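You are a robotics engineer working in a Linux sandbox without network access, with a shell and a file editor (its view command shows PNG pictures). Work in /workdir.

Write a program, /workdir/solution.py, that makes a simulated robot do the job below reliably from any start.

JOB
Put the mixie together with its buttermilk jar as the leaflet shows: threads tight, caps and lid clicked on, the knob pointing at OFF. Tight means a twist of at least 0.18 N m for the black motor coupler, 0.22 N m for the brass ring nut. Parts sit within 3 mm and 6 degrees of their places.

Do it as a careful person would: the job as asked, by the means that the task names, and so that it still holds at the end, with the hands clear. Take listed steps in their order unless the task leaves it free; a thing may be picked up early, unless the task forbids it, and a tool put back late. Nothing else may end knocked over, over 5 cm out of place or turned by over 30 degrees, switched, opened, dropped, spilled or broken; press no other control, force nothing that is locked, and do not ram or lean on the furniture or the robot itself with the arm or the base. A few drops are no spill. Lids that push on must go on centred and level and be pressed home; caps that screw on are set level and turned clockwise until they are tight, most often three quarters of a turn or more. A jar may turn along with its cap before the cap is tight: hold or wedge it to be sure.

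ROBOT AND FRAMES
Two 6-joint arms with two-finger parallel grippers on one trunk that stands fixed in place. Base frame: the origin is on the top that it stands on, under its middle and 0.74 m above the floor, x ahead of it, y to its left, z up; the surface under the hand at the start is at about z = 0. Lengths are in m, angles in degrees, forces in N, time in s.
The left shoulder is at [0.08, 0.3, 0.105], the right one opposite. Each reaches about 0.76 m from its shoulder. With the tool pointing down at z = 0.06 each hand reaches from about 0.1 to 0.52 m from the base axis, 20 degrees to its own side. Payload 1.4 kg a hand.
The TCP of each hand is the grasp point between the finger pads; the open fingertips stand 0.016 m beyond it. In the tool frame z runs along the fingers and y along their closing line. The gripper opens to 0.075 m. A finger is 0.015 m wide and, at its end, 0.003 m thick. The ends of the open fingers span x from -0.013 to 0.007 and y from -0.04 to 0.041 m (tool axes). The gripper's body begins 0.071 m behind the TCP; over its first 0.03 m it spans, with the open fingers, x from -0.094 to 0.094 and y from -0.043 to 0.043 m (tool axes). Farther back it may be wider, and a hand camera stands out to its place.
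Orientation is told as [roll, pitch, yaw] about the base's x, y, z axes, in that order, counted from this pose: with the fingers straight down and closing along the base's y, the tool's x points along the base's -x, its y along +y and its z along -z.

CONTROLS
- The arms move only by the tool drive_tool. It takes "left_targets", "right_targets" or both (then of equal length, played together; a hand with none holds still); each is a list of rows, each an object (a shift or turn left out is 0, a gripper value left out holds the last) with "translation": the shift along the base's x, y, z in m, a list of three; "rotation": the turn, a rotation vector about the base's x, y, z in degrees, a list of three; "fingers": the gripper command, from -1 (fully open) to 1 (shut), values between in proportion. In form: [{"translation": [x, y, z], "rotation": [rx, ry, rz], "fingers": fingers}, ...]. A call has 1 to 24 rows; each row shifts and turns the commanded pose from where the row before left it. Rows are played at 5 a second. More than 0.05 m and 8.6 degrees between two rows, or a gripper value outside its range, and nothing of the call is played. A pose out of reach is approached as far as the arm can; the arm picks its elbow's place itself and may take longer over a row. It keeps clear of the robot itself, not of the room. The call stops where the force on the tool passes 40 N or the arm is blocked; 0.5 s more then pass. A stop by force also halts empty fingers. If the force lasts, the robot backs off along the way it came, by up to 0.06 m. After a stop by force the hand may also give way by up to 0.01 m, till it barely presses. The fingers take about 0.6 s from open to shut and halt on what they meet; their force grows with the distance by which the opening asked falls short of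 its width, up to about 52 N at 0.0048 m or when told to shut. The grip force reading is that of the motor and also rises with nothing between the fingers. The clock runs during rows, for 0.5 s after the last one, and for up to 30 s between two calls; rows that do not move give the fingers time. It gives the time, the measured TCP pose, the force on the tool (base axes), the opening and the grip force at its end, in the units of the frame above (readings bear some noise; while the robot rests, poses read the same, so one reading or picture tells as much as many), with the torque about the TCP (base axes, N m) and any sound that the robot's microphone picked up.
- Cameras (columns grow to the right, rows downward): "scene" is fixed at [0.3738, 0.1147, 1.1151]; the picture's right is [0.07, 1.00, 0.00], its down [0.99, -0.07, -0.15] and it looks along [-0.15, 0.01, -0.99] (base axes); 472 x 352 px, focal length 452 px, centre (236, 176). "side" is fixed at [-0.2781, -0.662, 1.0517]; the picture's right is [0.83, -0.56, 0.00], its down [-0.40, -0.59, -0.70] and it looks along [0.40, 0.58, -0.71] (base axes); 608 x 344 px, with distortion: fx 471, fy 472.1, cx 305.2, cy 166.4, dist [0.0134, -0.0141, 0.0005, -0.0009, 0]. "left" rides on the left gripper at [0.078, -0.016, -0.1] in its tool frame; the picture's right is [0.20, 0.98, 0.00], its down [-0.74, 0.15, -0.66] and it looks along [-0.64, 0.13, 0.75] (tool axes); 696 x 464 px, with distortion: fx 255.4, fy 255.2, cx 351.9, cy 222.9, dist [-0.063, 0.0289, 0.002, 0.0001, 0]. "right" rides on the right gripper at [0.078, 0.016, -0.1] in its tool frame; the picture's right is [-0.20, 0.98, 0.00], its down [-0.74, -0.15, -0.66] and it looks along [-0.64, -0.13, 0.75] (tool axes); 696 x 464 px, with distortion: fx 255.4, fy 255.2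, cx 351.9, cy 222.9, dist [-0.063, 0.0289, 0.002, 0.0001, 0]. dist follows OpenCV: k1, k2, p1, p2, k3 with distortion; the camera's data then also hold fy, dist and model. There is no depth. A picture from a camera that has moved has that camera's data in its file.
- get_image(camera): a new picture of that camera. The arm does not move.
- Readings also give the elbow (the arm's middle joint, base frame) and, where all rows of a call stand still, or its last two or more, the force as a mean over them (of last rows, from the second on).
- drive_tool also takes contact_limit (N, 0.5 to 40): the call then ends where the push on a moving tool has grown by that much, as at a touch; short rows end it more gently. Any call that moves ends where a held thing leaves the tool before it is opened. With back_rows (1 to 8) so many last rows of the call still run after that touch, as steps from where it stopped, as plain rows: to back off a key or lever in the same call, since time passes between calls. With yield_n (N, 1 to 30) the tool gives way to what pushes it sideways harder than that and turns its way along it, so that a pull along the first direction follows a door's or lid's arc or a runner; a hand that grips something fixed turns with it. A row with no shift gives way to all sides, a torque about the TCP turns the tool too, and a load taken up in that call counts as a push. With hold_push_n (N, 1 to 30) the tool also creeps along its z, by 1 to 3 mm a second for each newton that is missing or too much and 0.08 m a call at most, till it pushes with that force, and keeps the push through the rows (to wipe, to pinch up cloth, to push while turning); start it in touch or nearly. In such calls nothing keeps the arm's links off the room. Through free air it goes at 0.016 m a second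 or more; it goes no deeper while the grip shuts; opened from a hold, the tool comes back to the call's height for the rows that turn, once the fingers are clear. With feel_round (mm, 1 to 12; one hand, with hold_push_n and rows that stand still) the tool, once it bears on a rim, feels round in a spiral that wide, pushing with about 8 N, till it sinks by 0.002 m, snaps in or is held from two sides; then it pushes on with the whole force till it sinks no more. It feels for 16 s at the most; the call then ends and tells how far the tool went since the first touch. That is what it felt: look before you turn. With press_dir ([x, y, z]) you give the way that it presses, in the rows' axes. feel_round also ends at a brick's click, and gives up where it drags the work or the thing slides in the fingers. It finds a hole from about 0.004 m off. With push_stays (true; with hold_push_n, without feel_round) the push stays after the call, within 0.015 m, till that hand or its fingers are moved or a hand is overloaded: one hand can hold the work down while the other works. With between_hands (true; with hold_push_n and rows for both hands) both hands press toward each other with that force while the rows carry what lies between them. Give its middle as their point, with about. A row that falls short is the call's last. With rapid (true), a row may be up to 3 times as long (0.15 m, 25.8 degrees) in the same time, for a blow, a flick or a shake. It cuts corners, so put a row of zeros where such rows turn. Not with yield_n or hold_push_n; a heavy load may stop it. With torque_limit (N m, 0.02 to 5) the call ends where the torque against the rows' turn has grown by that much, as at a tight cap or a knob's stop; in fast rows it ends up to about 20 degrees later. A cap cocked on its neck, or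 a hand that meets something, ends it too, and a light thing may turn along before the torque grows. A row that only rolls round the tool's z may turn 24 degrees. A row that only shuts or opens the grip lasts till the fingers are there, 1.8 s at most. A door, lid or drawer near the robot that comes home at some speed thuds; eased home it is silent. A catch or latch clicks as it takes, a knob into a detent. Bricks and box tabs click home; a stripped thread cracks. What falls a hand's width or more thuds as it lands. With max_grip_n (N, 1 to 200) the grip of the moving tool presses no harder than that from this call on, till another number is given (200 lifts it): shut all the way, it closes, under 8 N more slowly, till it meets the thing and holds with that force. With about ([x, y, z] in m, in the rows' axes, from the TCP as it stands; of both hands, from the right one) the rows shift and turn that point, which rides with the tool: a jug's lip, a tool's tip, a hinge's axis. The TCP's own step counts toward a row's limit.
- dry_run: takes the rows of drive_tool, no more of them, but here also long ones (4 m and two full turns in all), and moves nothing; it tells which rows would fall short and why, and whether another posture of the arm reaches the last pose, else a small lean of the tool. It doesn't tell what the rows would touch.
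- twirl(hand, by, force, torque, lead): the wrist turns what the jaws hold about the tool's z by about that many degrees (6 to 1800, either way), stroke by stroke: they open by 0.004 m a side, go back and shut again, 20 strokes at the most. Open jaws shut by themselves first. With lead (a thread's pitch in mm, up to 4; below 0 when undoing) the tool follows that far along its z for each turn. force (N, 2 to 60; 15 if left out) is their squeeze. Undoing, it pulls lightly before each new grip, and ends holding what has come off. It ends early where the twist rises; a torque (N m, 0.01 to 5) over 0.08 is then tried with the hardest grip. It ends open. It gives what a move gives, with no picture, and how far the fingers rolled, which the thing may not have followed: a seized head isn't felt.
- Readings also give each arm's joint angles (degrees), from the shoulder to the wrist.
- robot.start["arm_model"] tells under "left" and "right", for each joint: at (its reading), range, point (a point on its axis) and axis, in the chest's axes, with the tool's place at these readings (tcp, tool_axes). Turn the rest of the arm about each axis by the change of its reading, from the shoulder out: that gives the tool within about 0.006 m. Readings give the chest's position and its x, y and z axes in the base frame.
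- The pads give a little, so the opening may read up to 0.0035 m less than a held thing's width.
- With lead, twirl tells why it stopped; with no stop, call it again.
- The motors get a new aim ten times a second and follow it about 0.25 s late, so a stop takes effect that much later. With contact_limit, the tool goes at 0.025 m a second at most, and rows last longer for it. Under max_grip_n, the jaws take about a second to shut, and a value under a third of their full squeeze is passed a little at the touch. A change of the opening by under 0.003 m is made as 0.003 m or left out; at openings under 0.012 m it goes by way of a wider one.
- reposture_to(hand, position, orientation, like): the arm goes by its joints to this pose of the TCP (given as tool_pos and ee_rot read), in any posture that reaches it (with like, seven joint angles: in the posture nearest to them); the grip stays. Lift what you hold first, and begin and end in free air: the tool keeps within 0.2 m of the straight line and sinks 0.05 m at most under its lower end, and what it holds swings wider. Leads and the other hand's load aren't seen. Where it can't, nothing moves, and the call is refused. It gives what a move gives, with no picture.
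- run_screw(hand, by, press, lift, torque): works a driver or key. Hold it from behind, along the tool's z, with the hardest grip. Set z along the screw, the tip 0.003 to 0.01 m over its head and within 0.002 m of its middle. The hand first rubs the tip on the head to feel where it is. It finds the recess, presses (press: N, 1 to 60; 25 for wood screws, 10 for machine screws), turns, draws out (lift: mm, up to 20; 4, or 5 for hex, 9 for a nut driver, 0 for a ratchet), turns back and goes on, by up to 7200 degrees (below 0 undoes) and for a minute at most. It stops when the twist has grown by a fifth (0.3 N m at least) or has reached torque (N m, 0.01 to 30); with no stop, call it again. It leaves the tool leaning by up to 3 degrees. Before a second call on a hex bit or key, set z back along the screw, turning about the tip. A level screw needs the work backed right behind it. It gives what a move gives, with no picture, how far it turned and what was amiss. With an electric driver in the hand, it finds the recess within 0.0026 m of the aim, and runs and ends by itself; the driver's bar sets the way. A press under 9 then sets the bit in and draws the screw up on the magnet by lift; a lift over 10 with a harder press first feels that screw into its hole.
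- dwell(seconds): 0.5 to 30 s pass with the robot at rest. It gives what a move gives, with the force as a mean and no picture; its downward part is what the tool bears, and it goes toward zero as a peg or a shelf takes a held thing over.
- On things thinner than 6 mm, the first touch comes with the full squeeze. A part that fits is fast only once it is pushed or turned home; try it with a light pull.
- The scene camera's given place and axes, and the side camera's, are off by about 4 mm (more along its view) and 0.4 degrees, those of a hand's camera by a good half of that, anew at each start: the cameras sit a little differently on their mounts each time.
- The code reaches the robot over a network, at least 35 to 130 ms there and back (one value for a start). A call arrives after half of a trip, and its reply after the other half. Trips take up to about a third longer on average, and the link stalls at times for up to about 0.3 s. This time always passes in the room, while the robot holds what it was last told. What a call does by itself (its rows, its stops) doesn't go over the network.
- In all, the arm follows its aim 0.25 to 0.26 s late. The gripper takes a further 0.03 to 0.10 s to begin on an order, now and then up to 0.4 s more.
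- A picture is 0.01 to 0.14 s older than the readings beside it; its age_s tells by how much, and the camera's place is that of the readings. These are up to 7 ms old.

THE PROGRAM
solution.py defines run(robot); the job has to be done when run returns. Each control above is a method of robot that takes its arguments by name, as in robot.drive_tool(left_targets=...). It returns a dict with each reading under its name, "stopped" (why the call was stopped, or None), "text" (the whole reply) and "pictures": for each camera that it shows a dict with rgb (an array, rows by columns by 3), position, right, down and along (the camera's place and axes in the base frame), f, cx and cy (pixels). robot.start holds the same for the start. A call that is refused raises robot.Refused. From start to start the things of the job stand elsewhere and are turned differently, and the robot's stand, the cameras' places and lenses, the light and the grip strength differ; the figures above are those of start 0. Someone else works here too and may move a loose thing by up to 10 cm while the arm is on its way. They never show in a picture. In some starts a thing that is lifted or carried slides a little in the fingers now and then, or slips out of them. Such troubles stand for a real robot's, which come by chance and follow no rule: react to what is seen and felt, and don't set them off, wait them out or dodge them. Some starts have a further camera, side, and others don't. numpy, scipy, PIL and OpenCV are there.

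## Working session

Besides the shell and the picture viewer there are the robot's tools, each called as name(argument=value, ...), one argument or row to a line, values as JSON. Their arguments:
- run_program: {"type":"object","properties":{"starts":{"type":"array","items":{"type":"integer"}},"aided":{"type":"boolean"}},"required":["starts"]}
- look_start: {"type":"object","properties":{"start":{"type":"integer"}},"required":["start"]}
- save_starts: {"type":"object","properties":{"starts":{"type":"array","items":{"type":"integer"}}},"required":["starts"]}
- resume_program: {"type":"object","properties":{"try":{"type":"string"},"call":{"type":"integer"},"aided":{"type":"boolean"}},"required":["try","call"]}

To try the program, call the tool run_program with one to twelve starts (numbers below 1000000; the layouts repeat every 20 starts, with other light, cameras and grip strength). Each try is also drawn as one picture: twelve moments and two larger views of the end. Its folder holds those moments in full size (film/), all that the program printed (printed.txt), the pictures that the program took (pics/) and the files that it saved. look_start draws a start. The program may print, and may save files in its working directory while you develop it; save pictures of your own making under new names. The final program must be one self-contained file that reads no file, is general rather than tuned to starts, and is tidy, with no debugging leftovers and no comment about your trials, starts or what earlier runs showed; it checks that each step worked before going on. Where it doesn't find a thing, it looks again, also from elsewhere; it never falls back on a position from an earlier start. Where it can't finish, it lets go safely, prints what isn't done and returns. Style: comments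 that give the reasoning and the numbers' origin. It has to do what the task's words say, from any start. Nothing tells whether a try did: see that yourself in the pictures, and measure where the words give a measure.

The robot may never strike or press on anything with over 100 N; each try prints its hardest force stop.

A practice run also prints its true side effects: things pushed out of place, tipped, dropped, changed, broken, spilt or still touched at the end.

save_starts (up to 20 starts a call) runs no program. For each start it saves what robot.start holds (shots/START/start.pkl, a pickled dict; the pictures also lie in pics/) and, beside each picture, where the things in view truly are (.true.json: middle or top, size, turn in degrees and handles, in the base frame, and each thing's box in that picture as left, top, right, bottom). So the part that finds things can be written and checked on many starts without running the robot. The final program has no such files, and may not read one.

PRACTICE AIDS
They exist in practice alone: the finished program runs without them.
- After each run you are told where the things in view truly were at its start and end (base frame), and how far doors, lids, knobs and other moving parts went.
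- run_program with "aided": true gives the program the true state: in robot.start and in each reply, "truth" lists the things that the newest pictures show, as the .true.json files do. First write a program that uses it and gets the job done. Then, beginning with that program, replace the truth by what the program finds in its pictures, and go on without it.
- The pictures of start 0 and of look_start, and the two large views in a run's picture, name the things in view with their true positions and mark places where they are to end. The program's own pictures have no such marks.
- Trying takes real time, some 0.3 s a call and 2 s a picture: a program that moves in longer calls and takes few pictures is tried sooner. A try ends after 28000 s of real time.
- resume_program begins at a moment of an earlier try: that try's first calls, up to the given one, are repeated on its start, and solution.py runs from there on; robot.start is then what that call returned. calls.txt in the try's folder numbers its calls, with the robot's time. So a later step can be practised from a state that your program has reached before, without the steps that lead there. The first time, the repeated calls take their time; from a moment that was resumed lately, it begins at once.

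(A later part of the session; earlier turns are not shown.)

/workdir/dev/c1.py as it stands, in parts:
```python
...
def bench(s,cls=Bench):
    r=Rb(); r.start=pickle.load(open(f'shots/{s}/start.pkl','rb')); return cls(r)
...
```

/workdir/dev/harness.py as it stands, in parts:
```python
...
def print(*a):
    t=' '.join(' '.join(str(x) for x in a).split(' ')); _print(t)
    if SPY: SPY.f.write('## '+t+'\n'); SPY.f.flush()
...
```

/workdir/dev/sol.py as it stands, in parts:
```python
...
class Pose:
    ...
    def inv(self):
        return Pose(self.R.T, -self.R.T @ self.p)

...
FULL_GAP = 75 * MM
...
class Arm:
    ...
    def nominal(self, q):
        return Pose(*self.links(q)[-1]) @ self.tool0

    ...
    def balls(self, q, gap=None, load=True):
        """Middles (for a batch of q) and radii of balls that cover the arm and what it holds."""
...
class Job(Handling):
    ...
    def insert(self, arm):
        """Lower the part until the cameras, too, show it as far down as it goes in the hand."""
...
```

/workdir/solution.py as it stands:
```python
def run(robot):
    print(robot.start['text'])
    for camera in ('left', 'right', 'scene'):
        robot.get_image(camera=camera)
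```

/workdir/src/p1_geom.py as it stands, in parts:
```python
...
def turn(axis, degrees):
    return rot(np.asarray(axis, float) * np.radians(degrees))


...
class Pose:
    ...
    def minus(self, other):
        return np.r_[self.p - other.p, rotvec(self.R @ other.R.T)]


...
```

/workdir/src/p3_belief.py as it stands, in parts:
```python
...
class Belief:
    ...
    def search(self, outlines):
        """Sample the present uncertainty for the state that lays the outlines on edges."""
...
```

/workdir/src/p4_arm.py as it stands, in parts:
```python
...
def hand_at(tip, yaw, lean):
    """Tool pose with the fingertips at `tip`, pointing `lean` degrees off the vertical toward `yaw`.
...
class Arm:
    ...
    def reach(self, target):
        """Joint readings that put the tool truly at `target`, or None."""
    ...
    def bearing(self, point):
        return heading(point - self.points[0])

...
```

resume_program(
  try="045_start249",
  call=768,
  aided=true,
)

```text
start 249: the program ran to its end; ended at 1423 s after 3 calls; force stops 0; side effects: none; picture: runs/047_start249/film.png
truly, at the start (base frame, m): mixie motor middle [0.277, 0.11, 0.059], turned -92.0 degrees; grey drip shield middle [0.242, -0.065, 0.008], turned -90.0 degrees; jar spindle middle [0.242, -0.225, 0.042], turned -90.0 degrees; black jar foot middle [0.227, 0.48, 0.037], turned -85.0 degrees; red seal middle [0.223, 0.304, 0.015], turned -85.0 degrees; steel mixie jar middle [0.396, 0.462, 0.038], turned -85.0 degrees; orange spacer middle [0.313, 0.311, 0.016], turned -85.0 degrees; wavy whipper middle [0.332, -0.16, 0.01], turned -90.0 degrees; black motor coupler middle [0.242, -0.145, 0.014], turned -90.0 degrees; brass ring nut middle [0.332, -0.07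, 0.01], turned -90.0 degrees; blue spindle cap middle [0.332, -0.25, 0.013], turned -90.0 degrees; white jar lid middle [0.442, -0.11, 0.018], turned -90.0 degrees; red lid stopper middle [0.447, -0.26, 0.015], turned -90.0 degrees; speed knob middle [0.408, 0.318, 0.013], turned -85.0 degrees; teal tray middle [0.325, 0.412, 0.011], turned -85.0 degrees; dark green tray middle [0.357, -0.17, 0.007], turned -90.0 degrees
truly, at the end (base frame, m): mixie motor middle [0.277, 0.11, 0.059], turned -92.0 degrees; jar spindle middle [0.307, 0.109, 0.157], turned -65.0 degrees; black jar foot middle [0.305, 0.108, 0.133], turned 149.0 degrees; red seal middle [0.306, 0.111, 0.145], turned -155.0 degrees; steel mixie jar middle [0.306, 0.089, 0.182], turned -92.0 degrees; orange spacer middle [0.306, 0.109, 0.169], turned -133.0 degrees; wavy whipper middle [0.306, 0.11, 0.179], turned -76.0 degrees; black motor coupler middle [0.307, 0.109, 0.117], turned -57.0 degrees; brass ring nut middle [0.307, 0.11, 0.157], turned -94.0 degrees; blue spindle cap middle [0.241, -0.144, 0.013], turned 132.0 degrees; white jar lid middle [0.442, -0.11, 0.018], turned -90.0 degrees; red lid stopper middle [0.447, -0.26, 0.015], turned -90.0 degrees; speed knob middle [0.407, 0.318, 0.013], turned -85.0 degrees; dark green tray middle [0.357, -0.17, 0.007], turned -90.0 degrees; dishcloth middle [0.156, -0.497, 0.019], its own corners [[0.114, -0.474, 0.001], [0.111, -0.553, 0.007], [0.253, -0.544, 0.002], [0.3, -0.422, 0.001]], 27% lying open
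taken
```

resume_program(
  try="045_start265",
  call=751,
)

```text
start 265: the program ran to its end; ended at 1316 s after 3 calls; force stops 0; side effects: mx knob is still touched; picture: runs/048_start265/film.png
truly, at the start (base frame, m): mixie motor middle [0.27, 0.007, 0.059], turned -95.0 degrees; grey drip shield middle [0.236, -0.159, 0.008], turned -92.0 degrees; jar spindle middle [0.231, -0.319, 0.042], turned -92.0 degrees; black jar foot middle [0.24, 0.357, 0.037], turned -92.0 degrees; red seal middle [0.217, 0.183, 0.015], turned -92.0 degrees; steel mixie jar middle [0.406, 0.321, 0.038], turned -92.0 degrees; orange spacer middle [0.307, 0.18, 0.016], turned -92.0 degrees; wavy whipper middle [0.323, -0.257, 0.01], turned -92.0 degrees; black motor coupler middle [0.234, -0.239, 0.014], turned -92.0 degrees; brass ring nut middle [0.326, -0.167, 0.01], turned -92.0 degrees; blue spindle cap middle [0.32, -0.347, 0.013], turned -92.0 degrees; white jar lid middle [0.435, -0.21, 0.018], turned -92.0 degrees; red lid stopper middle [0.435, -0.36, 0.015], turned -92.0 degrees; speed knob middle [0.402, 0.178, 0.013], turned -92.0 degrees; dark green tray middle [0.348, -0.268, 0.007], turned -92.0 degrees; teal tray middle [0.33, 0.28, 0.011], turned -92.0 degrees
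truly, at the end (base frame, m): mixie motor middle [0.27, 0.007, 0.059], turned -95.0 degrees; jar spindle middle [0.3, 0.004, 0.157], turned -2.0 degrees; black jar foot middle [0.298, 0.002, 0.133], turned 145.0 degrees; red seal middle [0.299, 0.005, 0.145], turned -121.0 degrees; steel mixie jar middle [0.297, -0.018, 0.182], turned -96.0 degrees; orange spacer middle [0.299, 0.004, 0.169], turned -117.0 degrees; wavy whipper middle [0.299, 0.004, 0.179], turned -49.0 degrees; black motor coupler middle [0.3, 0.004, 0.117], turned -28.0 degrees; blue spindle cap middle [0.3, 0.004, 0.194], turned -27.0 degrees; white jar lid middle [0.299, 0.003, 0.224], turned -53.0 degrees; red lid stopper middle [0.299, 0.003, 0.24], turned -29.0 degrees; speed knob middle [0.188, 0.016, 0.084], turned -96.0 degrees; dark green tray middle [0.348, -0.268, 0.007], turned -92.0 degrees; teal tray middle [0.33, 0.28, 0.011], turned -92.0 degrees; mixie leaflet middle [0.638, 0.01, 0.133], turned -90.0 degrees
time: 1316.2
left_tool_pos: [0.1783, 0.0008, 0.1049]
left_ee_rot: [2.9, -10.2, -129.4]
left_wrist_force: [0.2, 1.8, -0.9]
left_ft_torque: [0.02, 0.0, 0.0]
left_finger_gap: 0.0345
left_grip_force: 44.9
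left_joint angles: [71.3, 8.6, 0.0, 98.9, 64.5, 83.0, -57.3]
left_elbow: [0.079, 0.2439, 0.3659]
right_tool_pos: [0.1629, -0.1549, 0.1617]
right_ee_rot: [9.3, -13.2, -39.2]
right_wrist_force: [-2.3, -1.2, -3.0]
right_ft_torque: [0.02, -0.03, -0.09]
right_finger_gap: 0.075
right_grip_force: 0.0
right_joint angles: [53.4, -28.0, 0.0, 116.5, 82.6, 103.5, 90.4]
right_elbow: [-0.0021, -0.383, 0.338]
right hand out of reach, approached as far as the arm can: row 23 (row 23: the arm would meet the other arm; short by 0.01 m and 1.0 degrees)
right joints allow a turn about the tool's z of: [20.0, 0.0]
chest position: [-0.0, 0.0002, 0.1048]
chest axes: [[1.0, 0.0, 0.0], [0.0, 1.0, 0.0], [0.0, 0.0, 1.0]]
```

```bash
cd /workdir && ls runs/047_start249 runs/047_start249/pics | tr '\n' ' ' | tail -c 1500; echo; ls runs/048_start265/pics | tail -8; cat runs/047_start249/printed.txt; cat dev/c1.py | head -40; cat src/p2_parts.py
```

```text
runs/047_start249: calls.txt film film.png pics printed.txt solution.py  runs/047_start249/pics: 828_left.json 828_left.png 829_left.json 829_left.png 830_right.json 830_right.png 831_scene.json 831_scene.png 
811_left.json
811_left.png
812_right.json
812_right.png
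813_scene.json
813_scene.png
taken
import sys; sys.path.insert(0,'dev')
import sol; from sol import *
import json,glob
FACE={'motor':(51,113.8),'shield':(12,8),'coupler':(13.5,19),'spindle':(11,15),'foot':(32,44),'seal':(20,5),'jar':(32,2),'nut':(18,11),'spacer':(7,8),'whipper':(18,3),'cap':(4,17),'lid':(40,13),'stopper':(7,21),'knob':(11,18)}
class Rb: pass
def truth(s):
    return {FULL[t['name']]:t for f in glob.glob(f'shots/{s}/pics/*.true.json') for t in json.load(open(f))['things'] if t['name'] in FULL}
def bench(s,cls=Bench):
    r=Rb(); r.start=pickle.load(open(f'shots/{s}/start.pkl','rb')); return cls(r)
if __name__=='__main__':
  out=[]; tiles=[]
  def collect(s,b,p,r):
    cam=p.camera.pose()
    for n,a in r.items():
        if n=='finger' or a<.5: continue
        part=b.parts[n]; pts=part.pose()(ring_of(*FACE[n])*MM+Z*.0005); q=cam.inv()(pts); ok=p.inside(q,3)
        for so in b.solids(): ok&=~so.hides(cam.p,pts,.001)
        if ok.sum()>=6 and np.linalg.norm(q[0])<.4: out.append((s,n,np.median(p.sample(p.project(q[ok])[None])[0],0),np.percentile(p.smooth.mean(2),[10,50,97]),unit(cam.p-pts[0])[2]))
  for s in range(40):
    b=bench(s)
    for n,t in truth(s).items(): b.add(n,true_pose(t),spread([1,1,.2],[.1,.1,1]))
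    for a in b.arms:
        p=Picture(b.robot.start['pictures'][a.side],a.camera,a.fingers); r=b.belief.fit([p],list(b.parts.values()),b.solids()); collect(s,b,p,r)
        if a.side==('left','right')[s%2]: tiles.append(cv2.resize(p.rgb[::-1,::-1],(174,116),interpolation=cv2.INTER_AREA))
    if s in (0,9,11):
        for h,rd,d in pickle.load(open(f'runs/005_start{s}/log.pkl','rb'))[::2]:
            a=getattr(b,h); [x.take(rd) for x in b.arms if x.side+'_tool_pos' in rd]; p=Picture(d,a.camera,a.fingers); collect(s,b,p,b.belief.fit([p],list(b.parts.values()),b.solids()))
  pickle.dump(out,open('dev/col.pkl','wb'))
  cv2.imwrite('pics/o.png',np.vstack([np.hstack(tiles[i:i+8]) for i in range(0,40,8)])[...,::-1])
  np.set_printoptions(precision=2)
  for n in FACE:
    c=np.array([o[2] for o in out if o[1]==n]); 
    if not len(c): continue
    o=c@OPPONENT; ab=o[:,1:]/(o[:,:1]+10)
    print(n,len(c),len({o[0] for o in out if o[1]==n}),'I',np.percentile(o[:,0],[0,50,100]).round(),'a',np.percentile(ab[:,0],[0,50,100]),'b',np.percentile(ab[:,1],[0,50,100]))


# ---------------------------------------------------------------- the parts
# All sizes are in mm, measured from hand-camera pictures. A part's frame lies on its axis, at its
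# lowest point; with all frames turned alike the mixie looks as in the leaflet.

def ring_of(radius, height, count=12, phase=0.0):
    a = np.radians(phase + np.arange(count) * 360.0 / count)
    return np.c_[radius * np.cos(a), radius * np.sin(a), np.full(count, height)]


def box(x, y, z):
    return Convex(np.array([[a, b, c] for a in x for b in y for c in z]) * MM)


def thrice(pairs):
    return np.vstack([np.array(pairs, float) @ turn(Z, a).T for a in (0, 120, 240)])


def rod(radius, a, b):
    a, b = np.array(a, float), np.array(b, float)
    length = np.linalg.norm(b - a)
    shape = Lathe([(0, 0, '-'), (radius, 0, '-s'), (radius, length, '-'), (0, length, '-')])
    return shape, Pose(swing(Z, b - a), a * MM)


def rounded_square(half, corner, height):
    return np.vstack([ring_of(corner, height, 16) + [x, y, 0]
                      for x in (half - corner, corner - half) for y in (half - corner, corner - half)])


KNOB_X = -113.0
PANEL_Z = 42.0
SHAPES = {
    'motor': [
        Lathe([(0, 90, '-'), (55.8, 90, '-'), (55.8, 100, 'cs'), (55.8, 112, 'o'), (54, 113.9, 'o'),
               (47.9, 113.9, 'o'), (46.8, 112, 'o'), (46.8, 100, 'c'), (4, 100, '-'), (4, 108, '-'),
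               (3, 108, '-'), (3, 117, '-'), (0, 117, '-')]),
        Lines(thrice([[(48, s * 6.5, 113.9), (53.5, s * 7.4, 113.9)] for s in (1, -1)])),
        Lines([[(-138, s * 41.5, 40.5), (-84, s * 41.5, 40.5)] for s in (1, -1)]),
        box((-141.5, -79), (-39.5, 39.5), (8, 40.5)),
        Convex(np.vstack([rounded_square(82, 50, 6), rounded_square(82, 50, 26),
                          rounded_square(71, 46, 88), rounded_square(63, 42, 99.3)]) * MM),
        (Lathe([(0, 0, '-'), (2.8, 0, '-s'), (2.8, 9, 'o'), (1.8, 10, 'o'), (0, 10, '-')]),
         Pose(None, np.array([KNOB_X, 0, PANEL_Z]) * MM))],
    'shield': [Lathe([(4, 0, '-'), (18.8, 0.3, 'os'), (18.8, 7.3, 'o'), (18, 8, 'o'), (4, 8, 'c')])],
    'coupler': [Lathe([(3.1, 0, '-'), (15.8, 0, 'os'), (15.9, 19, 'c'), (11.3, 19, '-'), (10.3, 17.9, 'c'),
                       (10.3, 10.5, '-'), (3.1, 10.5, '-')])],
    'spindle': [Lathe([(0, 0, '-'), (9.7, 0.4, 'os'), (9.7, 9.3, '-'), (16.1, 9.3, 'os'), (16.1, 15, 'o'),
                       (4, 15, '-s'), (4, 68, '-'), (3, 68, '-s'), (3, 75, 'o'), (2, 76, 'o'), (0, 76, '-')])],
    'foot': [
        Lathe([(42, 0, '-'), (45.5, 0, 'os'), (45.5, 38, '-'), (49.9, 38, 'os'), (49.9, 47, 'c'),
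               (45.9, 47, 'c'), (45.9, 43, '-'), (13, 43, '-'), (14.2, 54, '-s'), (14.2, 63.7, 'o'),
               (12, 65, '-'), (9.1, 65, 'c'), (4.2, 65, 'c'), (4.2, 40, '-'), (42, 40, '-')]),
        Lines(thrice([[(54.8, s * 5, 11), end] for s in (1, -1)
                      for end in ((46.5, s * 5, 11), (54.8, s * 5, 1.5), (54.8, 0, 11))]))],
    'seal': [Lathe([(14.4, 0, '-'), (25.8, 0, 'os'), (26.1, 4.3, 'o'), (25.4, 5, 'o'), (14.4, 5, 'c')])],
    'jar': [
        Lathe([(14.8, 2.5, 'o'), (46, 0, '-'), (50.1, 2, 'os'), (58, 64.5, '-'), (60, 66, 'f'), (59, 67.7, 'f'),
               (56.5, 67.6, 'c'), (45, 4.3, '-'), (15.2, 4.3, 'o')]),
        rod(6.6, (0, -59, 48.7), (0, -78, 48.7)), rod(6.6, (0, -93.3, 12), (0, -93.3, 36))],
    'nut': [Lathe([(14.3, 0.5, 'o'), (21.9, 0.4, 'os'), (22, 10, 'o'), (21.3, 11, 'o'), (14.3, 11, 'c')])],
    'spacer': [Lathe([(4.3, 0, '-'), (9.9, 0.2, 'os'), (10, 7, 'c'), (9, 8, 'o'), (4.3, 8, 'o')])],
    'whipper': [Lathe([(4.1, 0, '-'), (27, 2.2, 'o'), (27.1, 2.7, 'o'), (8.8, 3.1, '-s'), (8.8, 11.2, 'o'),
                       (8.3, 12, 'o'), (4.1, 12, 'c')])],
    'cap': [Lathe([(0, 0, '-'), (10.9, 1, 'os'), (11.2, 9.5, 'os'), (9.4, 15.2, 'c'), (0, 17, '-')])],
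    'lid': [Lathe([(50, 0, '-'), (55, 0, '-'), (55, 6.2, '-'), (62, 6.2, 'os'), (62.1, 10.1, 'o'),
                   (18, 15, '-s'), (18, 25, 'o'), (16.3, 27, 'o'), (11.2, 27, 'c'), (10, 12, '-')])],
    'stopper': [Lathe([(0, 0, '-'), (9.5, 0.5, 'os'), (9.5, 7.5, '-'), (15.7, 7.5, 'os'), (15.8, 17.8, 'os'),
                       (13, 21, 'c'), (0, 21, '-')])],
    'knob': [Lathe([(0, 0, '-'), (18.2, 0.3, 'os'), (18.1, 15.3, 'os'), (15.9, 17.9, 'o'), (0, 18, '-')]),
             Lines([[(1.5, s * 3.5, 18.1), (12, s * 0.8, 18.1)] for s in (1, -1)])],
}


def size_of(name):
    """Radius and height in m."""
    return SHAPES[name][0].rz.max(0)


# Upright cylinders (x, y, top, radius) that cover each part.
POSTS = {name: [(0, 0, *size_of(name)[::-1] / MM)] for name in SHAPES}
POSTS.update(
    motor=[(0, 0, 40, 82), (0, 0, 65, 78), (0, 0, 100, 74), (0, 0, 117, 56), (KNOB_X, 0, 35, 48)]
    + [(x, y, 100, 49) for x in (-28, 28) for y in (-28, 28)],
    jar=[(0, 0, 68, 60), (0, -72, 56, 12), (0, -92, 56, 12)], foot=[(0, 0, 47, 52), (0, 0, 65, 15)],
    spindle=[(0, 0, 15, 16), (0, 0, 76, 5)], lid=[(0, 0, 13, 62), (0, 0, 27, 17)])

# A finger in its own frame: tool axes, with the pad at y = 0 and the back toward +y. It is a beak:
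# nearly straight on the camera's side, with a wing that sweeps out toward -x.
FINGER_EDGES = np.array([[(-7.5, -0.4, 11.4), (-42.1, 1.7, -26.1)], [(-3, 0, 15), (5, 0, 14.9)],
                         [(6.5, 3.8, 9.1), (6.5, 7.5, -11.9)], [(6.7, 10.1, -18.5), (6.6, 22.9, -48.7)]])
FINGER_SECTIONS = [(15, -4.5, 6, 2.7), (-15, -32, 7, 8.2), (-48, -65, 8, 22.6), (-72, -94, 8, 23)]  # z, x, x, y
TIP = np.array([0.7, 0, 15.0]) * MM  # the middle between the fingertips, in the tool frame
HEEL = np.array([4.0, 0, 15.8]) * MM  # their corner that touches first when the tool leans outward


def finger_shapes(side):
    slices = [np.array([(x, side * y, z) for x in (back, front) for y in (0, thick)]) * MM
              for z, back, front, thick in FINGER_SECTIONS]
    return [Lines(FINGER_EDGES * [1, side, 1])] + [Convex(np.vstack(s)) for s in zip(slices, slices[1:])]


HAND = [box((-94, 6), (-44, 44), (-92, -62)), box((-76, -12), (-32, 32), (-200, -90))]
```

```bash
cd /workdir; awk '$1>=620 && $1<=712 {printf "%s:%s:%s  ", $1,$2,($4=="get_image"?"IMG":"d")}' runs/045_start249/calls.txt; echo; head -3 runs/045_start249/calls.txt; cat runs/047_start249/calls.txt | tail -5
```

```text
620:1149.0:d  621:1150.8:d  622:1152.6:d  623:1154.6:d  624:1156.7:d  625:1156.8:IMG  626:1163.2:d  627:1164.2:d  628:1164.3:IMG  629:1170.5:d  630:1171.5:d  631:1171.6:IMG  632:1171.7:IMG  633:1174.5:d  634:1174.6:IMG  635:1174.7:IMG  636:1177.2:d  637:1179.0:d  638:1180.8:d  639:1182.7:d  640:1184.5:d  641:1184.6:IMG  642:1184.7:IMG  643:1187.1:d  644:1189.0:d  645:1190.8:d  646:1190.9:IMG  647:1191.0:IMG  648:1193.3:d  649:1195.0:d  650:1197.4:d  651:1199.0:d  652:1202.2:d  653:1204.3:d  654:1206.3:d  655:1207.9:d  656:1209.5:d  657:1211.1:d  658:1212.8:d  659:1214.8:d  660:1216.8:d  661:1218.4:d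  662:1220.0:d  663:1222.0:d  664:1223.7:d  665:1227.7:d  666:1227.8:IMG  667:1227.9:IMG  668:1233.8:d  669:1234.8:d  670:1236.6:d  671:1239.5:d  672:1241.1:d  673:1243.1:d  674:1243.2:IMG  675:1245.2:d  676:1245.3:IMG  677:1251.5:d  678:1252.5:d  679:1252.6:IMG  680:1252.7:IMG  681:1255.5:d  682:1255.6:IMG  683:1255.7:IMG  684:1258.3:d  685:1260.1:d  686:1261.9:d  687:1263.7:d  688:1265.5:d  689:1265.7:IMG  690:1265.8:IMG  691:1268.3:d  692:1270.2:d  693:1272.0:d  694:1273.6:d  695:1276.1:d  696:1277.7:d  697:1283.2:d  698:1284.2:d  699:1290.0:d  700:1290.1:IMG  701:1292.8:d  702:1294.4:d  703:1296.7:d  704:1296.8:IMG  705:1303.0:d  706:1308.0:d  707:1309.2:d  708:1316.1:d  709:1321.5:d  710:1322.3:d  711:1322.4:IMG  712:1324.5:d  
1 1.4 s drive_tool
2 2.9 s drive_tool
3 4.9 s drive_tool
767 1423.0 s drive_tool
768 1423.1 s get_image
769 1423.2 s get_image
770 1423.3 s get_image
771 1423.4 s get_image
```

View /workdir/runs/047_start249/pics/829_left.png

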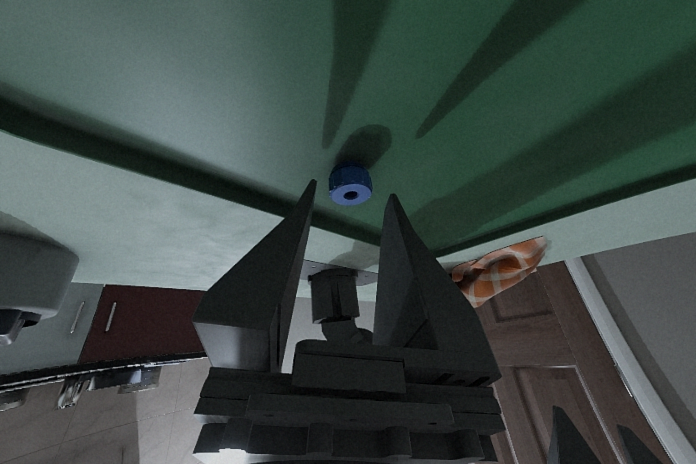

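```bash
cd /workdir && awk '$1>=540 && $1<=626 {printf "%s:%s:%s  ", $1,$2,($4=="get_image"?"IMG":"d")}' runs/045_start249/calls.txt; echo; ls runs/045_start249; ls runs/047_start249/film
```

```text
540:1018.0:d  541:1018.1:IMG  542:1020.1:d  543:1021.9:d  544:1023.7:d  545:1026.5:d  546:1028.6:d  547:1028.7:IMG  548:1033.3:d  549:1033.4:IMG  550:1035.7:d  551:1035.8:IMG  552:1035.9:IMG  553:1038.7:d  554:1038.8:IMG  555:1038.9:IMG  556:1041.5:d  557:1043.3:d  558:1045.2:d  559:1047.0:d  560:1048.8:d  561:1048.9:IMG  562:1049.0:IMG  563:1051.5:d  564:1053.1:d  565:1054.7:d  566:1056.3:d  567:1057.8:d  568:1057.9:IMG  569:1058.0:IMG  570:1060.1:d  571:1063.3:d  572:1063.4:IMG  573:1063.5:IMG  574:1071.2:d  575:1072.2:d  576:1077.2:d  577:1077.3:IMG  578:1079.2:d  579:1079.3:IMG  580:1081.4:d  581:1081.5:IMG  582:1083.6:d  583:1085.8:d  584:1087.9:d  585:1088.0:IMG  586:1094.5:d  587:1094.5:IMG  588:1100.8:d  589:1101.8:d  590:1101.9:IMG  591:1102.0:IMG  592:1104.8:d  593:1104.9:IMG  594:1105.0:IMG  595:1107.6:d  596:1109.4:d  597:1109.5:IMG  598:1109.6:IMG  599:1112.0:d  600:1113.7:d  601:1115.3:d  602:1116.7:d  603:1116.8:IMG  604:1116.9:IMG  605:1119.2:d  606:1121.9:d  607:1122.0:IMG  608:1122.1:IMG  609:1131.5:d  610:1132.5:d  611:1138.3:d  612:1139.3:d  613:1139.4:IMG  614:1141.2:d  615:1141.2:IMG  616:1143.3:d  617:1143.4:IMG  618:1145.4:d  619:1147.2:d  620:1149.0:d  621:1150.8:d  622:1152.6:d  623:1154.6:d  624:1156.7:d  625:1156.8:IMG  626:1163.2:d  
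calls.txt
film.png
printed.txt
solution.py
00_0s.png
01_52s.png
02_106s.png
03_161s.png
04_226s.png
05_357s.png
06_498s.png
07_768s.png
08_902s.png
09_1071s.png
10_1325s.png
11_1423s.png
```

View /workdir/runs/045_start249/film.png

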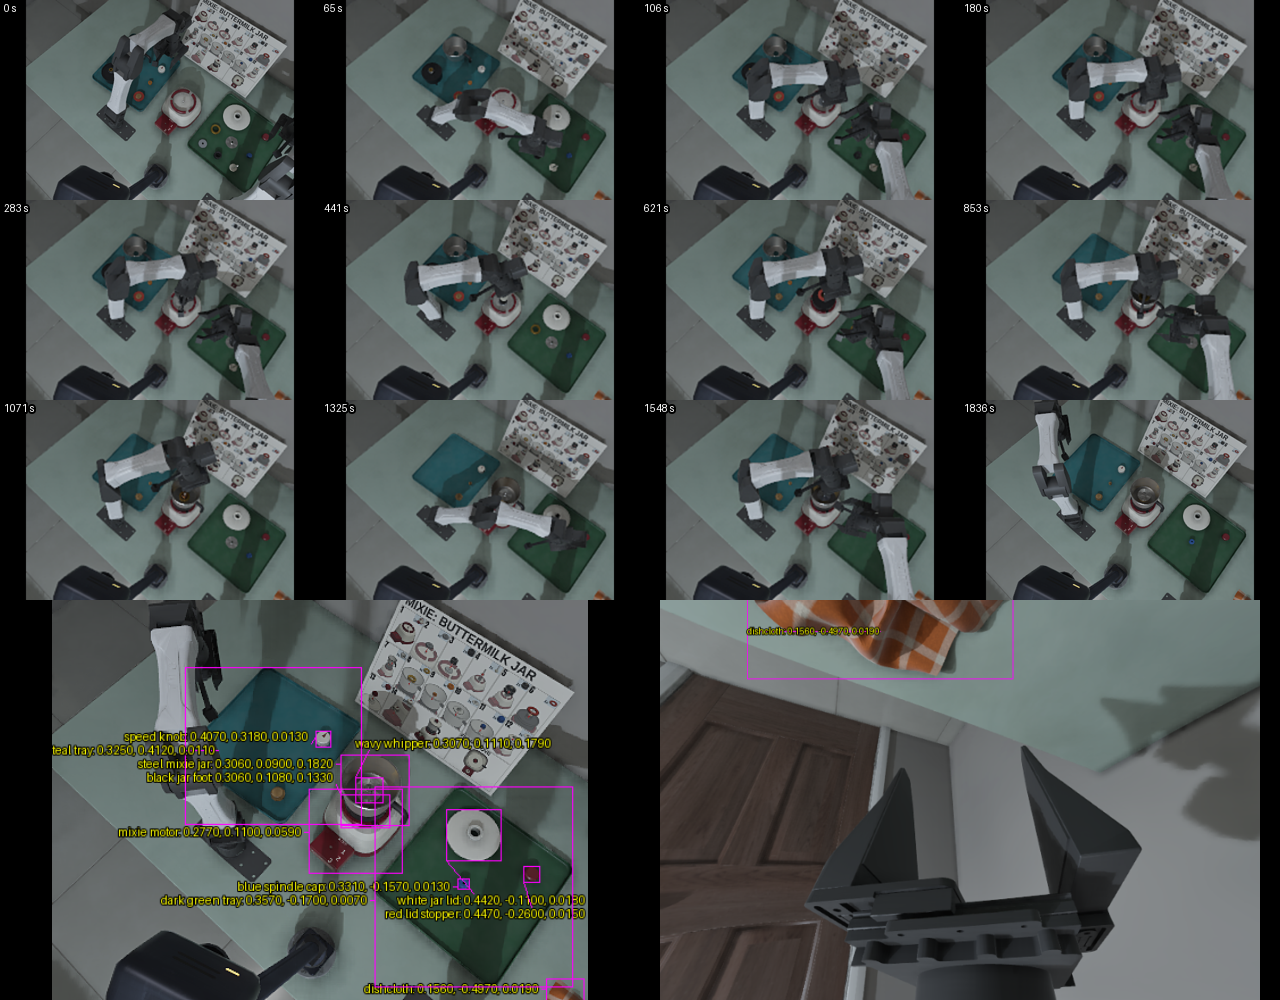

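```bash
cd /workdir && cat src/p*.py dev/harness.py > dev/sol.py; cat > dev/m2.py <<'EOF'
import sys,json; sys.path.insert(0,'/workdir/dev')
from c1 import *
sol.dbg=lambda *a:None
np.set_printoptions(precision=0,suppress=True,linewidth=160)
b=bench(5,Job)
L,R=b.arms
def show(ql,qr,gl,gr):
    ql=np.radians(ql)[L.used]; qr=np.radians(qr)[R.used]
    c,r=L.balls(ql,gap=gl); oc,orad=R.balls(qr,gap=gr)
    d=np.linalg.norm(c[:,None]-oc,axis=-1)-r[:,None]-orad
    for k in np.argsort(d.ravel())[:6]:
        i,j=np.unravel_index(k,d.shape); print(round(d[i,j]*1e3),i,j,c[i]*1e3,oc[j]*1e3, 'L tool',L.nominal(ql).inv()(oc[j])*1e3,'R tool',R.nominal(qr).inv()(c[i])*1e3)
show([71.3, 8.6, 0.0, 98.9, 64.5, 83.0, -57.3],[53.4, -28.0, 0.0, 116.5, 82.6, 103.5, 90.4],.0345,.075)
print(L.points*1e3, L.tool0.inv()(L.points)*1e3)
EOF
python3 dev/m2.py
```

```text
28 12 17 [157. -63. 196.] [ 180. -119.  220.] L tool [-111.   82.  -93.] R tool [ 53.  75. -36.]
36 6 6 [176. -42. 282.] [ 173. -148.  337.] L tool [-157.  101. -203.] R tool [  32.  116. -114.]
37 12 16 [157. -63. 196.] [ 188. -130.  189.] L tool [-108.   93.  -61.] R tool [ 53.  75. -36.]
40 19 17 [158. -63. 183.] [ 180. -119.  220.] L tool [-111.   82.  -93.] R tool [ 56.  73. -23.]
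40 6 13 [176. -42. 282.] [ 166. -138.  242.] L tool [-138.   84. -110.] R tool [  32.  116. -114.]
42 6 17 [176. -42. 282.] [ 180. -119.  220.] L tool [-111.   82.  -93.] R tool [  32.  116. -114.]
[[ 60. 300.  64.]
 [ 80. 300. 105.]
 [194. 299. 343.]
 [446. 297. 348.]
 [485. 297. 274.]
 [445. 297. 239.]] [[ 338.    4.   50.]
 [ 319.    4.    8.]
 [ 208.    2. -231.]
 [ -44.   -0. -240.]
 [ -83.   -0. -166.]
 [ -44.    0. -131.]]
```

View /workdir/runs/048_start265/film.png

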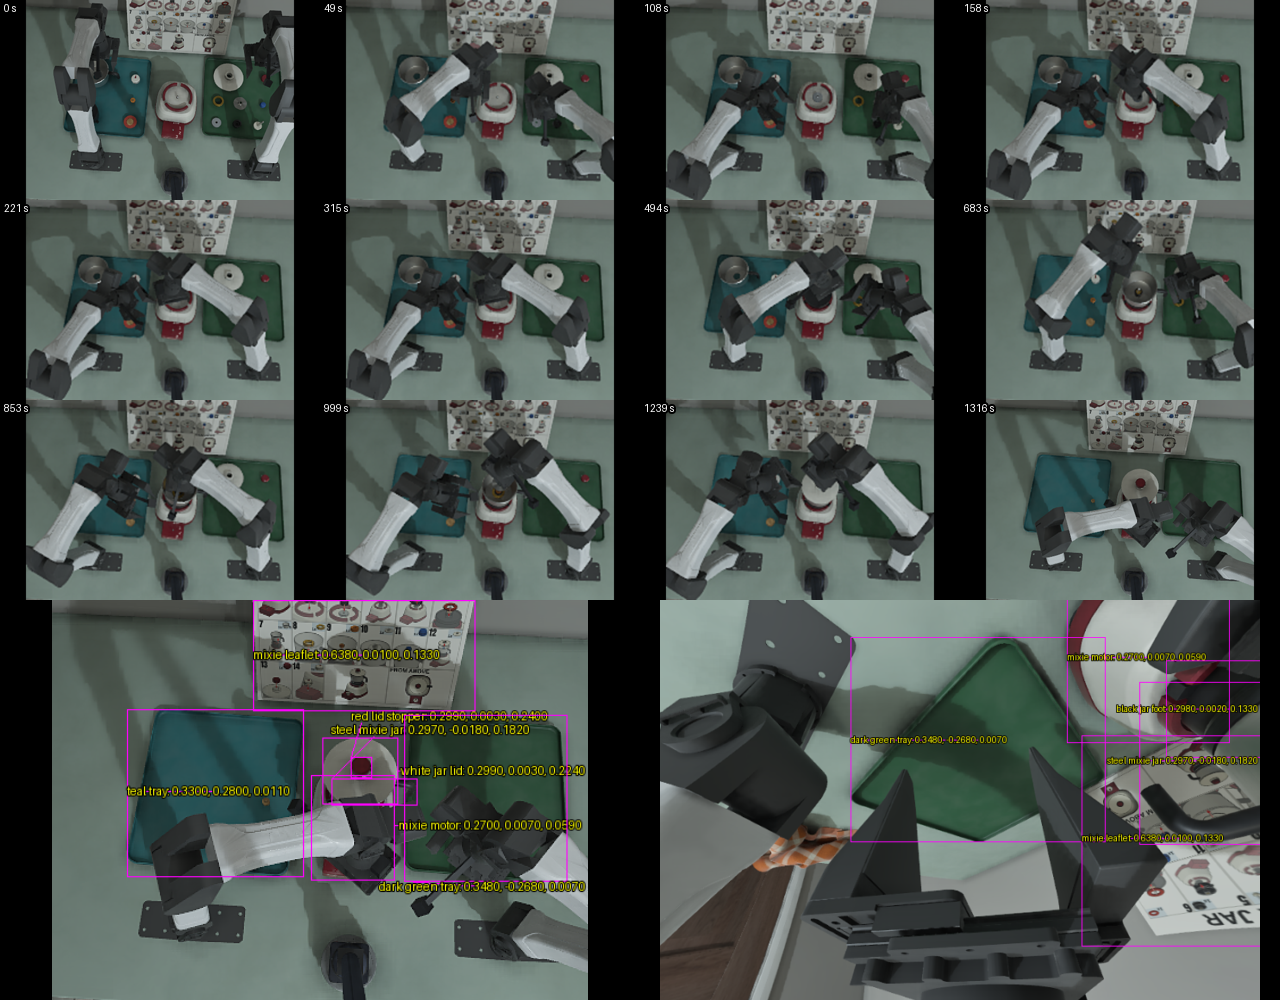

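```bash
cd /workdir && cat dev/build.sh; cat dev/e7.py; grep -l dry_run dev/*.py; cat > dev/e20.py <<'EOF'
def run(robot):
    import re
    b = Job(robot)
    L, R = b.arms
    rng = np.random.default_rng(1)
    out = []
    def room(qa, qb, a, o, ga, gb):
        c, r = a.balls(qa, gap=ga); oc, orad = o.balls(qb, gap=gb)
        return (np.linalg.norm(c[:, None] - oc, axis=-1) - r[:, None] - orad).min()
    def row(d, gap):
        return {'translation': d[:3].tolist(), 'rotation': np.degrees(d[3:]).tolist(), 'fingers': float(1 - 2 * gap / FULL_GAP)}
    while len(out) < 300:
        a, o = (L, R) if rng.random() < .6 else (R, L)
        p = np.array([rng.uniform(.17, .34), rng.uniform(-.05, .12), rng.uniform(.05, .26)])
        qa = a.reach(hand_at(p, a.bearing(p) + rng.uniform(-80, 80), rng.uniform(8, 36)))
        if qa is None: continue
        ga = rng.uniform(.005, .045)
        w = turn(Z, a.bearing(p) - 90 * a.sign + rng.uniform(-35, 35)) @ X if a is L else turn(Z, rng.uniform(60, 150)) @ X
        if a is L: w = turn(Z, rng.uniform(-150, -60)) @ X
        t = p + w * .3 + Z * rng.uniform(-.02, .1)
        yaw, lean = o.bearing(t) + rng.uniform(-110, 110), rng.uniform(-10, 50)
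        qs = []
        for k in range(60):
            q = o.reach(hand_at(t - w * .005 * k, yaw, lean))
            if q is None: 
                qs = []
                continue
            r = room(qa, q, a, o, ga, FULL_GAP)
            qs.append((q, r))
            if r < -.025: break
        qs = [x for x in qs if x[1] < .085][:23]
        if len(qs) < 15 or qs[0][1] < .07 or qs[-1][1] > 0: continue
        poses = [o.read] + [o.nominal(q) for q, _ in qs]
        ro = [row(y.minus(x), FULL_GAP) for x, y in zip(poses, poses[1:])]
        ra = [row(a.nominal(qa).minus(a.read), ga)] + [{'translation': [0, 0, 0]}] * (len(ro) - 1)
        try:
            text = robot.dry_run(**{a.side + '_targets': ra, o.side + '_targets': ro})['text']
        except Exception as e:
            text = 'REFUSED ' + str(e)
        out.append((a.side, qa, ga, qs, text))
        if len(out) < 4: print(text, [round(r * 1e3) for _, r in qs])
    pickle.dump((robot.start['arm_model'], out), open('dry.pkl', 'wb'))
EOF
grep -n "^X\|X, Y" src/p1_geom.py; dev/build.sh dev/e20.py; tail -5 solution.py
```

```text
#!/bin/bash
# usage: build.sh exp.py [state.bin]
cd /workdir; LC_ALL=C; cat src/p*.py dev/harness.py > dev/sol.py
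(cat dev/sol.py $1; if [ -n "$2" ]; then echo "STATE='$(base64 -w0 $2)'"; else echo "STATE=None"; fi) > solution.py
python3 -c "import solution"
def main(robot):
    b=begin(robot,Job)
    try:
        if not STATE:
            b.survey()
            for n in b.parts: dbg('SURVEY',show(b,n))
        for n in list(STEPS)[list(STEPS).index(getattr(b,'now','shield')):]:
            b.now=n; b.complete(n)
        print('DONE'); checkpoint(b,'end')
    except Failed as e: print('GAVE UP',e)
    b.retire()
dev/e12.py
12:X, Y, Z = np.eye(3)
            text = 'REFUSED ' + str(e)
        out.append((a.side, qa, ga, qs, text))
        if len(out) < 4: print(text, [round(r * 1e3) for _, r in qs])
    pickle.dump((robot.start['arm_model'], out), open('dry.pkl', 'wb'))
STATE=None
```

resume_program(
  try="045_start265",
  call=1,
)

```text
start 265: the program crashed; ended at 2 s after 0 calls; force stops 0; side effects: none; picture: runs/049_start265/film.png
truly, at the start (base frame, m): mixie motor middle [0.27, 0.007, 0.059], turned -95.0 degrees; grey drip shield middle [0.236, -0.159, 0.008], turned -92.0 degrees; jar spindle middle [0.231, -0.319, 0.042], turned -92.0 degrees; black jar foot middle [0.24, 0.357, 0.037], turned -92.0 degrees; red seal middle [0.217, 0.183, 0.015], turned -92.0 degrees; steel mixie jar middle [0.406, 0.321, 0.038], turned -92.0 degrees; orange spacer middle [0.307, 0.18, 0.016], turned -92.0 degrees; wavy whipper middle [0.323, -0.257, 0.01], turned -92.0 degrees; black motor coupler middle [0.234, -0.239, 0.014], turned -92.0 degrees; brass ring nut middle [0.326, -0.167, 0.01], turned -92.0 degrees; blue spindle cap middle [0.32, -0.347, 0.013], turned -92.0 degrees; white jar lid middle [0.435, -0.21, 0.018], turned -92.0 degrees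; red lid stopper middle [0.435, -0.36, 0.015], turned -92.0 degrees; speed knob middle [0.402, 0.178, 0.013], turned -92.0 degrees; dark green tray middle [0.348, -0.268, 0.007], turned -92.0 degrees; teal tray middle [0.33, 0.28, 0.011], turned -92.0 degrees
truly, at the end (base frame, m): mixie motor middle [0.27, 0.007, 0.059], turned -95.0 degrees; grey drip shield middle [0.236, -0.159, 0.008], turned -92.0 degrees; jar spindle middle [0.231, -0.319, 0.042], turned -92.0 degrees; black jar foot middle [0.24, 0.357, 0.037], turned -92.0 degrees; red seal middle [0.217, 0.183, 0.015], turned -92.0 degrees; steel mixie jar middle [0.406, 0.321, 0.038], turned -92.0 degrees; orange spacer middle [0.307, 0.18, 0.016], turned -92.0 degrees; wavy whipper middle [0.323, -0.257, 0.01], turned -92.0 degrees; black motor coupler middle [0.234, -0.239, 0.014], turned -92.0 degrees; brass ring nut middle [0.326, -0.167, 0.01], turned -92.0 degrees; blue spindle cap middle [0.32, -0.347, 0.013], turned -92.0 degrees; white jar lid middle [0.435, -0.21, 0.018], turned -92.0 degrees; red lid stopper middle [0.435, -0.36, 0.015], turned -92.0 degrees; speed knob middle [0.402, 0.178, 0.013], turned -92.0 degrees; dark green tray middle [0.348, -0.268, 0.007], turned -92.0 degrees; teal tray middle [0.33, 0.28, 0.011], turned -92.0 degrees
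Traceback (most recent call last):
  File "solution.py", line 2091, in run
    b = Job(robot)
  File "solution.py", line 1371, in __init__
    super().__init__(robot)
    ~~~~~~~~~~~~~~~~^^^^^^^
  File "solution.py", line 962, in __init__
    self.left, self.right = self.arms = [Arm(self.belief, robot.start, side) for side in ('left', 'right')]
                                         ~~~^^^^^^^^^^^^^^^^^^^^^^^^^^^^^^^^
  File "solution.py", line 765, in __init__
    self.mount = self.read.inv() @ Picture(start['pictures'][side]).given
                                           ~~~~~~~~~~~~~~~~~^^^^^^
KeyError: 'left'
```

```bash
cd /workdir && python3 - <<'EOF'
s=open('dev/e20.py').read()
s=s.replace("    b = Job(robot)\n","    robot.start['pictures']={c:robot.get_image(camera=c)['pictures'][c] for c in ('left','right')}\n    if 'arm_model' not in robot.start: robot.start['arm_model']=ARM\n    b = Job(robot)\n")
import pickle
m=pickle.load(open('shots/5/start.pkl','rb'))['arm_model']
open('dev/e20.py','w').write('ARM='+repr(m)+'\n'+s)
EOF
dev/build.sh dev/e20.py
```

```text
(no output)
```

resume_program(
  try="045_start265",
  call=1,
)

```text
start 265: the program ran to its end; ended at 150 s after 302 calls; force stops 0; side effects: none; picture: runs/050_start265/film.png
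truly, at the start (base frame, m): mixie motor middle [0.27, 0.007, 0.059], turned -95.0 degrees; grey drip shield middle [0.236, -0.159, 0.008], turned -92.0 degrees; jar spindle middle [0.231, -0.319, 0.042], turned -92.0 degrees; black jar foot middle [0.24, 0.357, 0.037], turned -92.0 degrees; red seal middle [0.217, 0.183, 0.015], turned -92.0 degrees; steel mixie jar middle [0.406, 0.321, 0.038], turned -92.0 degrees; orange spacer middle [0.307, 0.18, 0.016], turned -92.0 degrees; wavy whipper middle [0.323, -0.257, 0.01], turned -92.0 degrees; black motor coupler middle [0.234, -0.239, 0.014], turned -92.0 degrees; brass ring nut middle [0.326, -0.167, 0.01], turned -92.0 degrees; blue spindle cap middle [0.32, -0.347, 0.013], turned -92.0 degrees; white jar lid middle [0.435, -0.21, 0.018], turned -92.0 degrees; red lid stopper middle [0.435, -0.36, 0.015], turned -92.0 degrees; speed knob middle [0.402, 0.178, 0.013], turned -92.0 degrees; dark green tray middle [0.348, -0.268, 0.007], turned -92.0 degrees; teal tray middle [0.33, 0.28, 0.011], turned -92.0 degrees
truly, at the end (base frame, m): mixie motor middle [0.27, 0.007, 0.059], turned -95.0 degrees; grey drip shield middle [0.236, -0.159, 0.008], turned -92.0 degrees; jar spindle middle [0.231, -0.319, 0.042], turned -92.0 degrees; black jar foot middle [0.24, 0.357, 0.037], turned -92.0 degrees; red seal middle [0.217, 0.183, 0.015], turned -92.0 degrees; steel mixie jar middle [0.406, 0.321, 0.038], turned -92.0 degrees; orange spacer middle [0.307, 0.18, 0.016], turned -92.0 degrees; wavy whipper middle [0.323, -0.257, 0.01], turned -92.0 degrees; black motor coupler middle [0.234, -0.239, 0.014], turned -92.0 degrees; brass ring nut middle [0.326, -0.167, 0.01], turned -92.0 degrees; blue spindle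 cap middle [0.32, -0.347, 0.013], turned -92.0 degrees; white jar lid middle [0.435, -0.21, 0.018], turned -92.0 degrees; red lid stopper middle [0.435, -0.36, 0.015], turned -92.0 degrees; speed knob middle [0.402, 0.178, 0.013], turned -92.0 degrees; dark green tray middle [0.348, -0.268, 0.007], turned -92.0 degrees; teal tray middle [0.33, 0.28, 0.011], turned -92.0 degrees
left hand would fall short: row 1, 23 (row 1: the arm would meet the robot's body; short by 0.019 m and 7.0 degrees; another posture of the arm reaches the last pose) [83, 79, 74, 69, 64, 60, 55, 50, 46, 41, 37, 33, 28, 24, 20, 15, 10, 5, 0, -5, -9, -14, -19]
left hand would fall short: row 23 (row 23: the arm would meet the other arm; short by 0.005 m and 0.0 degrees; another posture of the arm reaches the last pose) [81, 76, 72, 67, 62, 58, 54, 49, 45, 41, 36, 32, 28, 24, 20, 17, 13, 9, 4, -1, -5, -10, -14]
right hand would fall short: row 14, 15, 16, 17, 18, 19, 20, 21, 22, 23 (row 14: the arm would meet the other arm; short by 0.006 m and 0.0 degrees; another posture of the arm reaches the last pose) [82, 77, 73, 68, 63, 58, 53, 48, 43, 39, 34, 29, 24, 20, 15, 10, 6, 1, -3, -8, -12, -16, -19]
```

```bash
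cd /workdir && cat > dev/m3.py <<'EOF'
import sys,re,collections; sys.path.insert(0,'/workdir/dev')
from c1 import *
sol.dbg=lambda *a:None
np.set_printoptions(precision=0,suppress=True,linewidth=170)
m,out=pickle.load(open('runs/050_start265/dry.pkl','rb'))
b=bench(5,Job); L,R=b.arms
S=[]; kinds=collections.Counter()
for side,qa,ga,qs,text in out:
    a,o=(L,R) if side=='left' else (R,L)
    lines=[l for l in text.split('\n') if 'fall short' in l]
    mine=[l for l in lines if l.startswith(o.side)]; other=[l for l in lines if l.startswith(a.side)]
    if any('row 1:' in l for l in lines): kinds['row1']+=1; continue
    if not mine: kinds['none' if not other else 'otheronly']+=1; S.append((a,o,qa,ga,qs[-1][0],qs[-1][1],False)) if not other else 0; continue
    g=re.search(r'\(row (\d+): (.*?);',mine[0]); k=int(g[1])-1; kinds[g[2]]+=1
    if 'other arm' in g[2]: S.append((a,o,qa,ga,qs[k][0],qs[k][1],True))
print(kinds)
r=np.array([s[5] for s in S if s[6]])*1e3; print(len(r),np.percentile(r,[0,5,25,50,75,90,95,99,100]))
if __name__=='__main__':
  for a,o,qa,ga,q,r,hit in sorted(S,key=lambda s:-s[5])[:40]:
    c,ra=a.balls(qa,gap=ga); oc,orad=o.balls(q,gap=FULL_GAP)
    d=np.linalg.norm(c[:,None]-oc,axis=-1)-ra[:,None]-orad
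    i,j=np.unravel_index(d.argmin(),d.shape)
    print(round(r*1e3),a.side[0],round(ga*1e3),i,j,'in worker',a.nominal(qa).inv()(oc[j])*1e3,'in watcher',o.nominal(q).inv()(c[i])*1e3)
EOF
python3 dev/m3.py
```

```text
Counter({'the arm would meet the other arm': 148, 'none': 129, 'row1': 20, "the arm would meet the robot's body": 3})
148 [-22. -17.  -7.   2.  10.  16.  20.  26.  29.]
29 r 19 6 6 in worker [-105.  116. -113.] in watcher [  27. -119. -200.]
26 l 36 6 6 in worker [ -93. -131. -178.] in watcher [-175.  -47. -122.]
25 l 22 6 6 in worker [ -99. -124. -204.] in watcher [   5.  128. -163.]
25 l 33 6 6 in worker [-176.    7. -114.] in watcher [ -49.  135. -205.]
25 l 38 6 6 in worker [ -20. -136. -194.] in watcher [ -79.  133. -147.]
24 l 36 6 6 in worker [-171.  -33. -117.] in watcher [ -74.  134. -187.]
21 r 25 5 6 in worker [ -96.   92. -241.] in watcher [-115.  120. -144.]
20 l 13 20 20 in worker [-136.   -5.  -63.] in watcher [-132.   -1.  -56.]
20 l 18 6 19 in worker [-140.   46. -128.] in watcher [-134.   93.  -42.]
19 r 16 6 6 in worker [-165.  -41. -142.] in watcher [ -47.  141. -157.]
18 l 44 6 6 in worker [-162.  -14. -106.] in watcher [ -30.  123. -203.]
18 l 41 20 26 in worker [-84. -80. -92.] in watcher [-23. -97. -26.]
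18 l 45 6 6 in worker [-145.  -62. -126.] in watcher [ -35. -139. -183.]
17 l 38 6 6 in worker [ -11.  -85. -213.] in watcher [-164.   32. -137.]
17 l 22 6 6 in worker [-141.   82. -144.] in watcher [-116.  119. -156.]
16 r 42 5 6 in worker [ -25.   98. -247.] in watcher [-172.  -25. -146.]
15 l 41 6 6 in worker [-126.  -85. -131.] in watcher [  24.  117. -189.]
15 l 32 6 20 in worker [-133.   64. -164.] in watcher [-122.  -12.  -13.]
15 l 44 10 6 in worker [  81.  -75. -158.] in watcher [-138.  -38. -124.]
15 l 19 20 6 in worker [-120.  -88. -105.] in watcher [  39.   69. -165.]
15 l 36 6 6 in worker [ -10. -125. -148.] in watcher [  27.   66. -239.]
14 r 35 6 6 in worker [ -85.  100. -219.] in watcher [ -33.  123. -116.]
14 r 26 6 20 in worker [ -79.  105. -163.] in watcher [-139.   -8.  -32.]
14 r 21 6 20 in worker [-152.  -30. -142.] in watcher [-145.  -53.  -47.]
14 l 27 6 19 in worker [-136.   30. -125.] in watcher [-98. 115. -70.]
13 l 24 12 17 in worker [-113.   39.  -43.] in watcher [ -0.  91. -77.]
13 r 10 6 6 in worker [ -88.  124. -135.] in watcher [ -39.  -93. -193.]
13 l 19 6 20 in worker [-139.   54. -148.] in watcher [-146.  -29.  -40.]
13 l 42 6 19 in worker [-138.  -35. -142.] in watcher [-124.   72.  -19.]
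13 r 6 6 27 in worker [-124.   71. -148.] in watcher [ -61. -116.  -55.]
13 l 14 21 19 in worker [ -14.  -66. -110.] in watcher [-84.  65. -17.]
12 l 32 21 27 in worker [  -8.  -62. -114.] in watcher [-77. -83. -29.]
12 l 22 6 6 in worker [ -82.  126. -139.] in watcher [ -43.  115. -203.]
12 r 28 6 20 in worker [-126.  -61. -137.] in watcher [-146.  -20.  -45.]
11 l 27 19 17 in worker [-86.   0. -31.] in watcher [-21.  81. -72.]
11 l 21 20 6 in worker [-115.  -87. -104.] in watcher [   0.   78. -158.]
10 r 43 20 26 in worker [-125.  -30.  -83.] in watcher [-26. -88. -20.]
10 r 40 6 6 in worker [ -46.  114. -179.] in watcher [-110.  115. -159.]
10 r 13 13 19 in worker [-17.  71. -97.] in watcher [-74.  91. -43.]
9 l 13 6 19 in worker [ -71.  -82. -125.] in watcher [-116.   88.  -98.]
```

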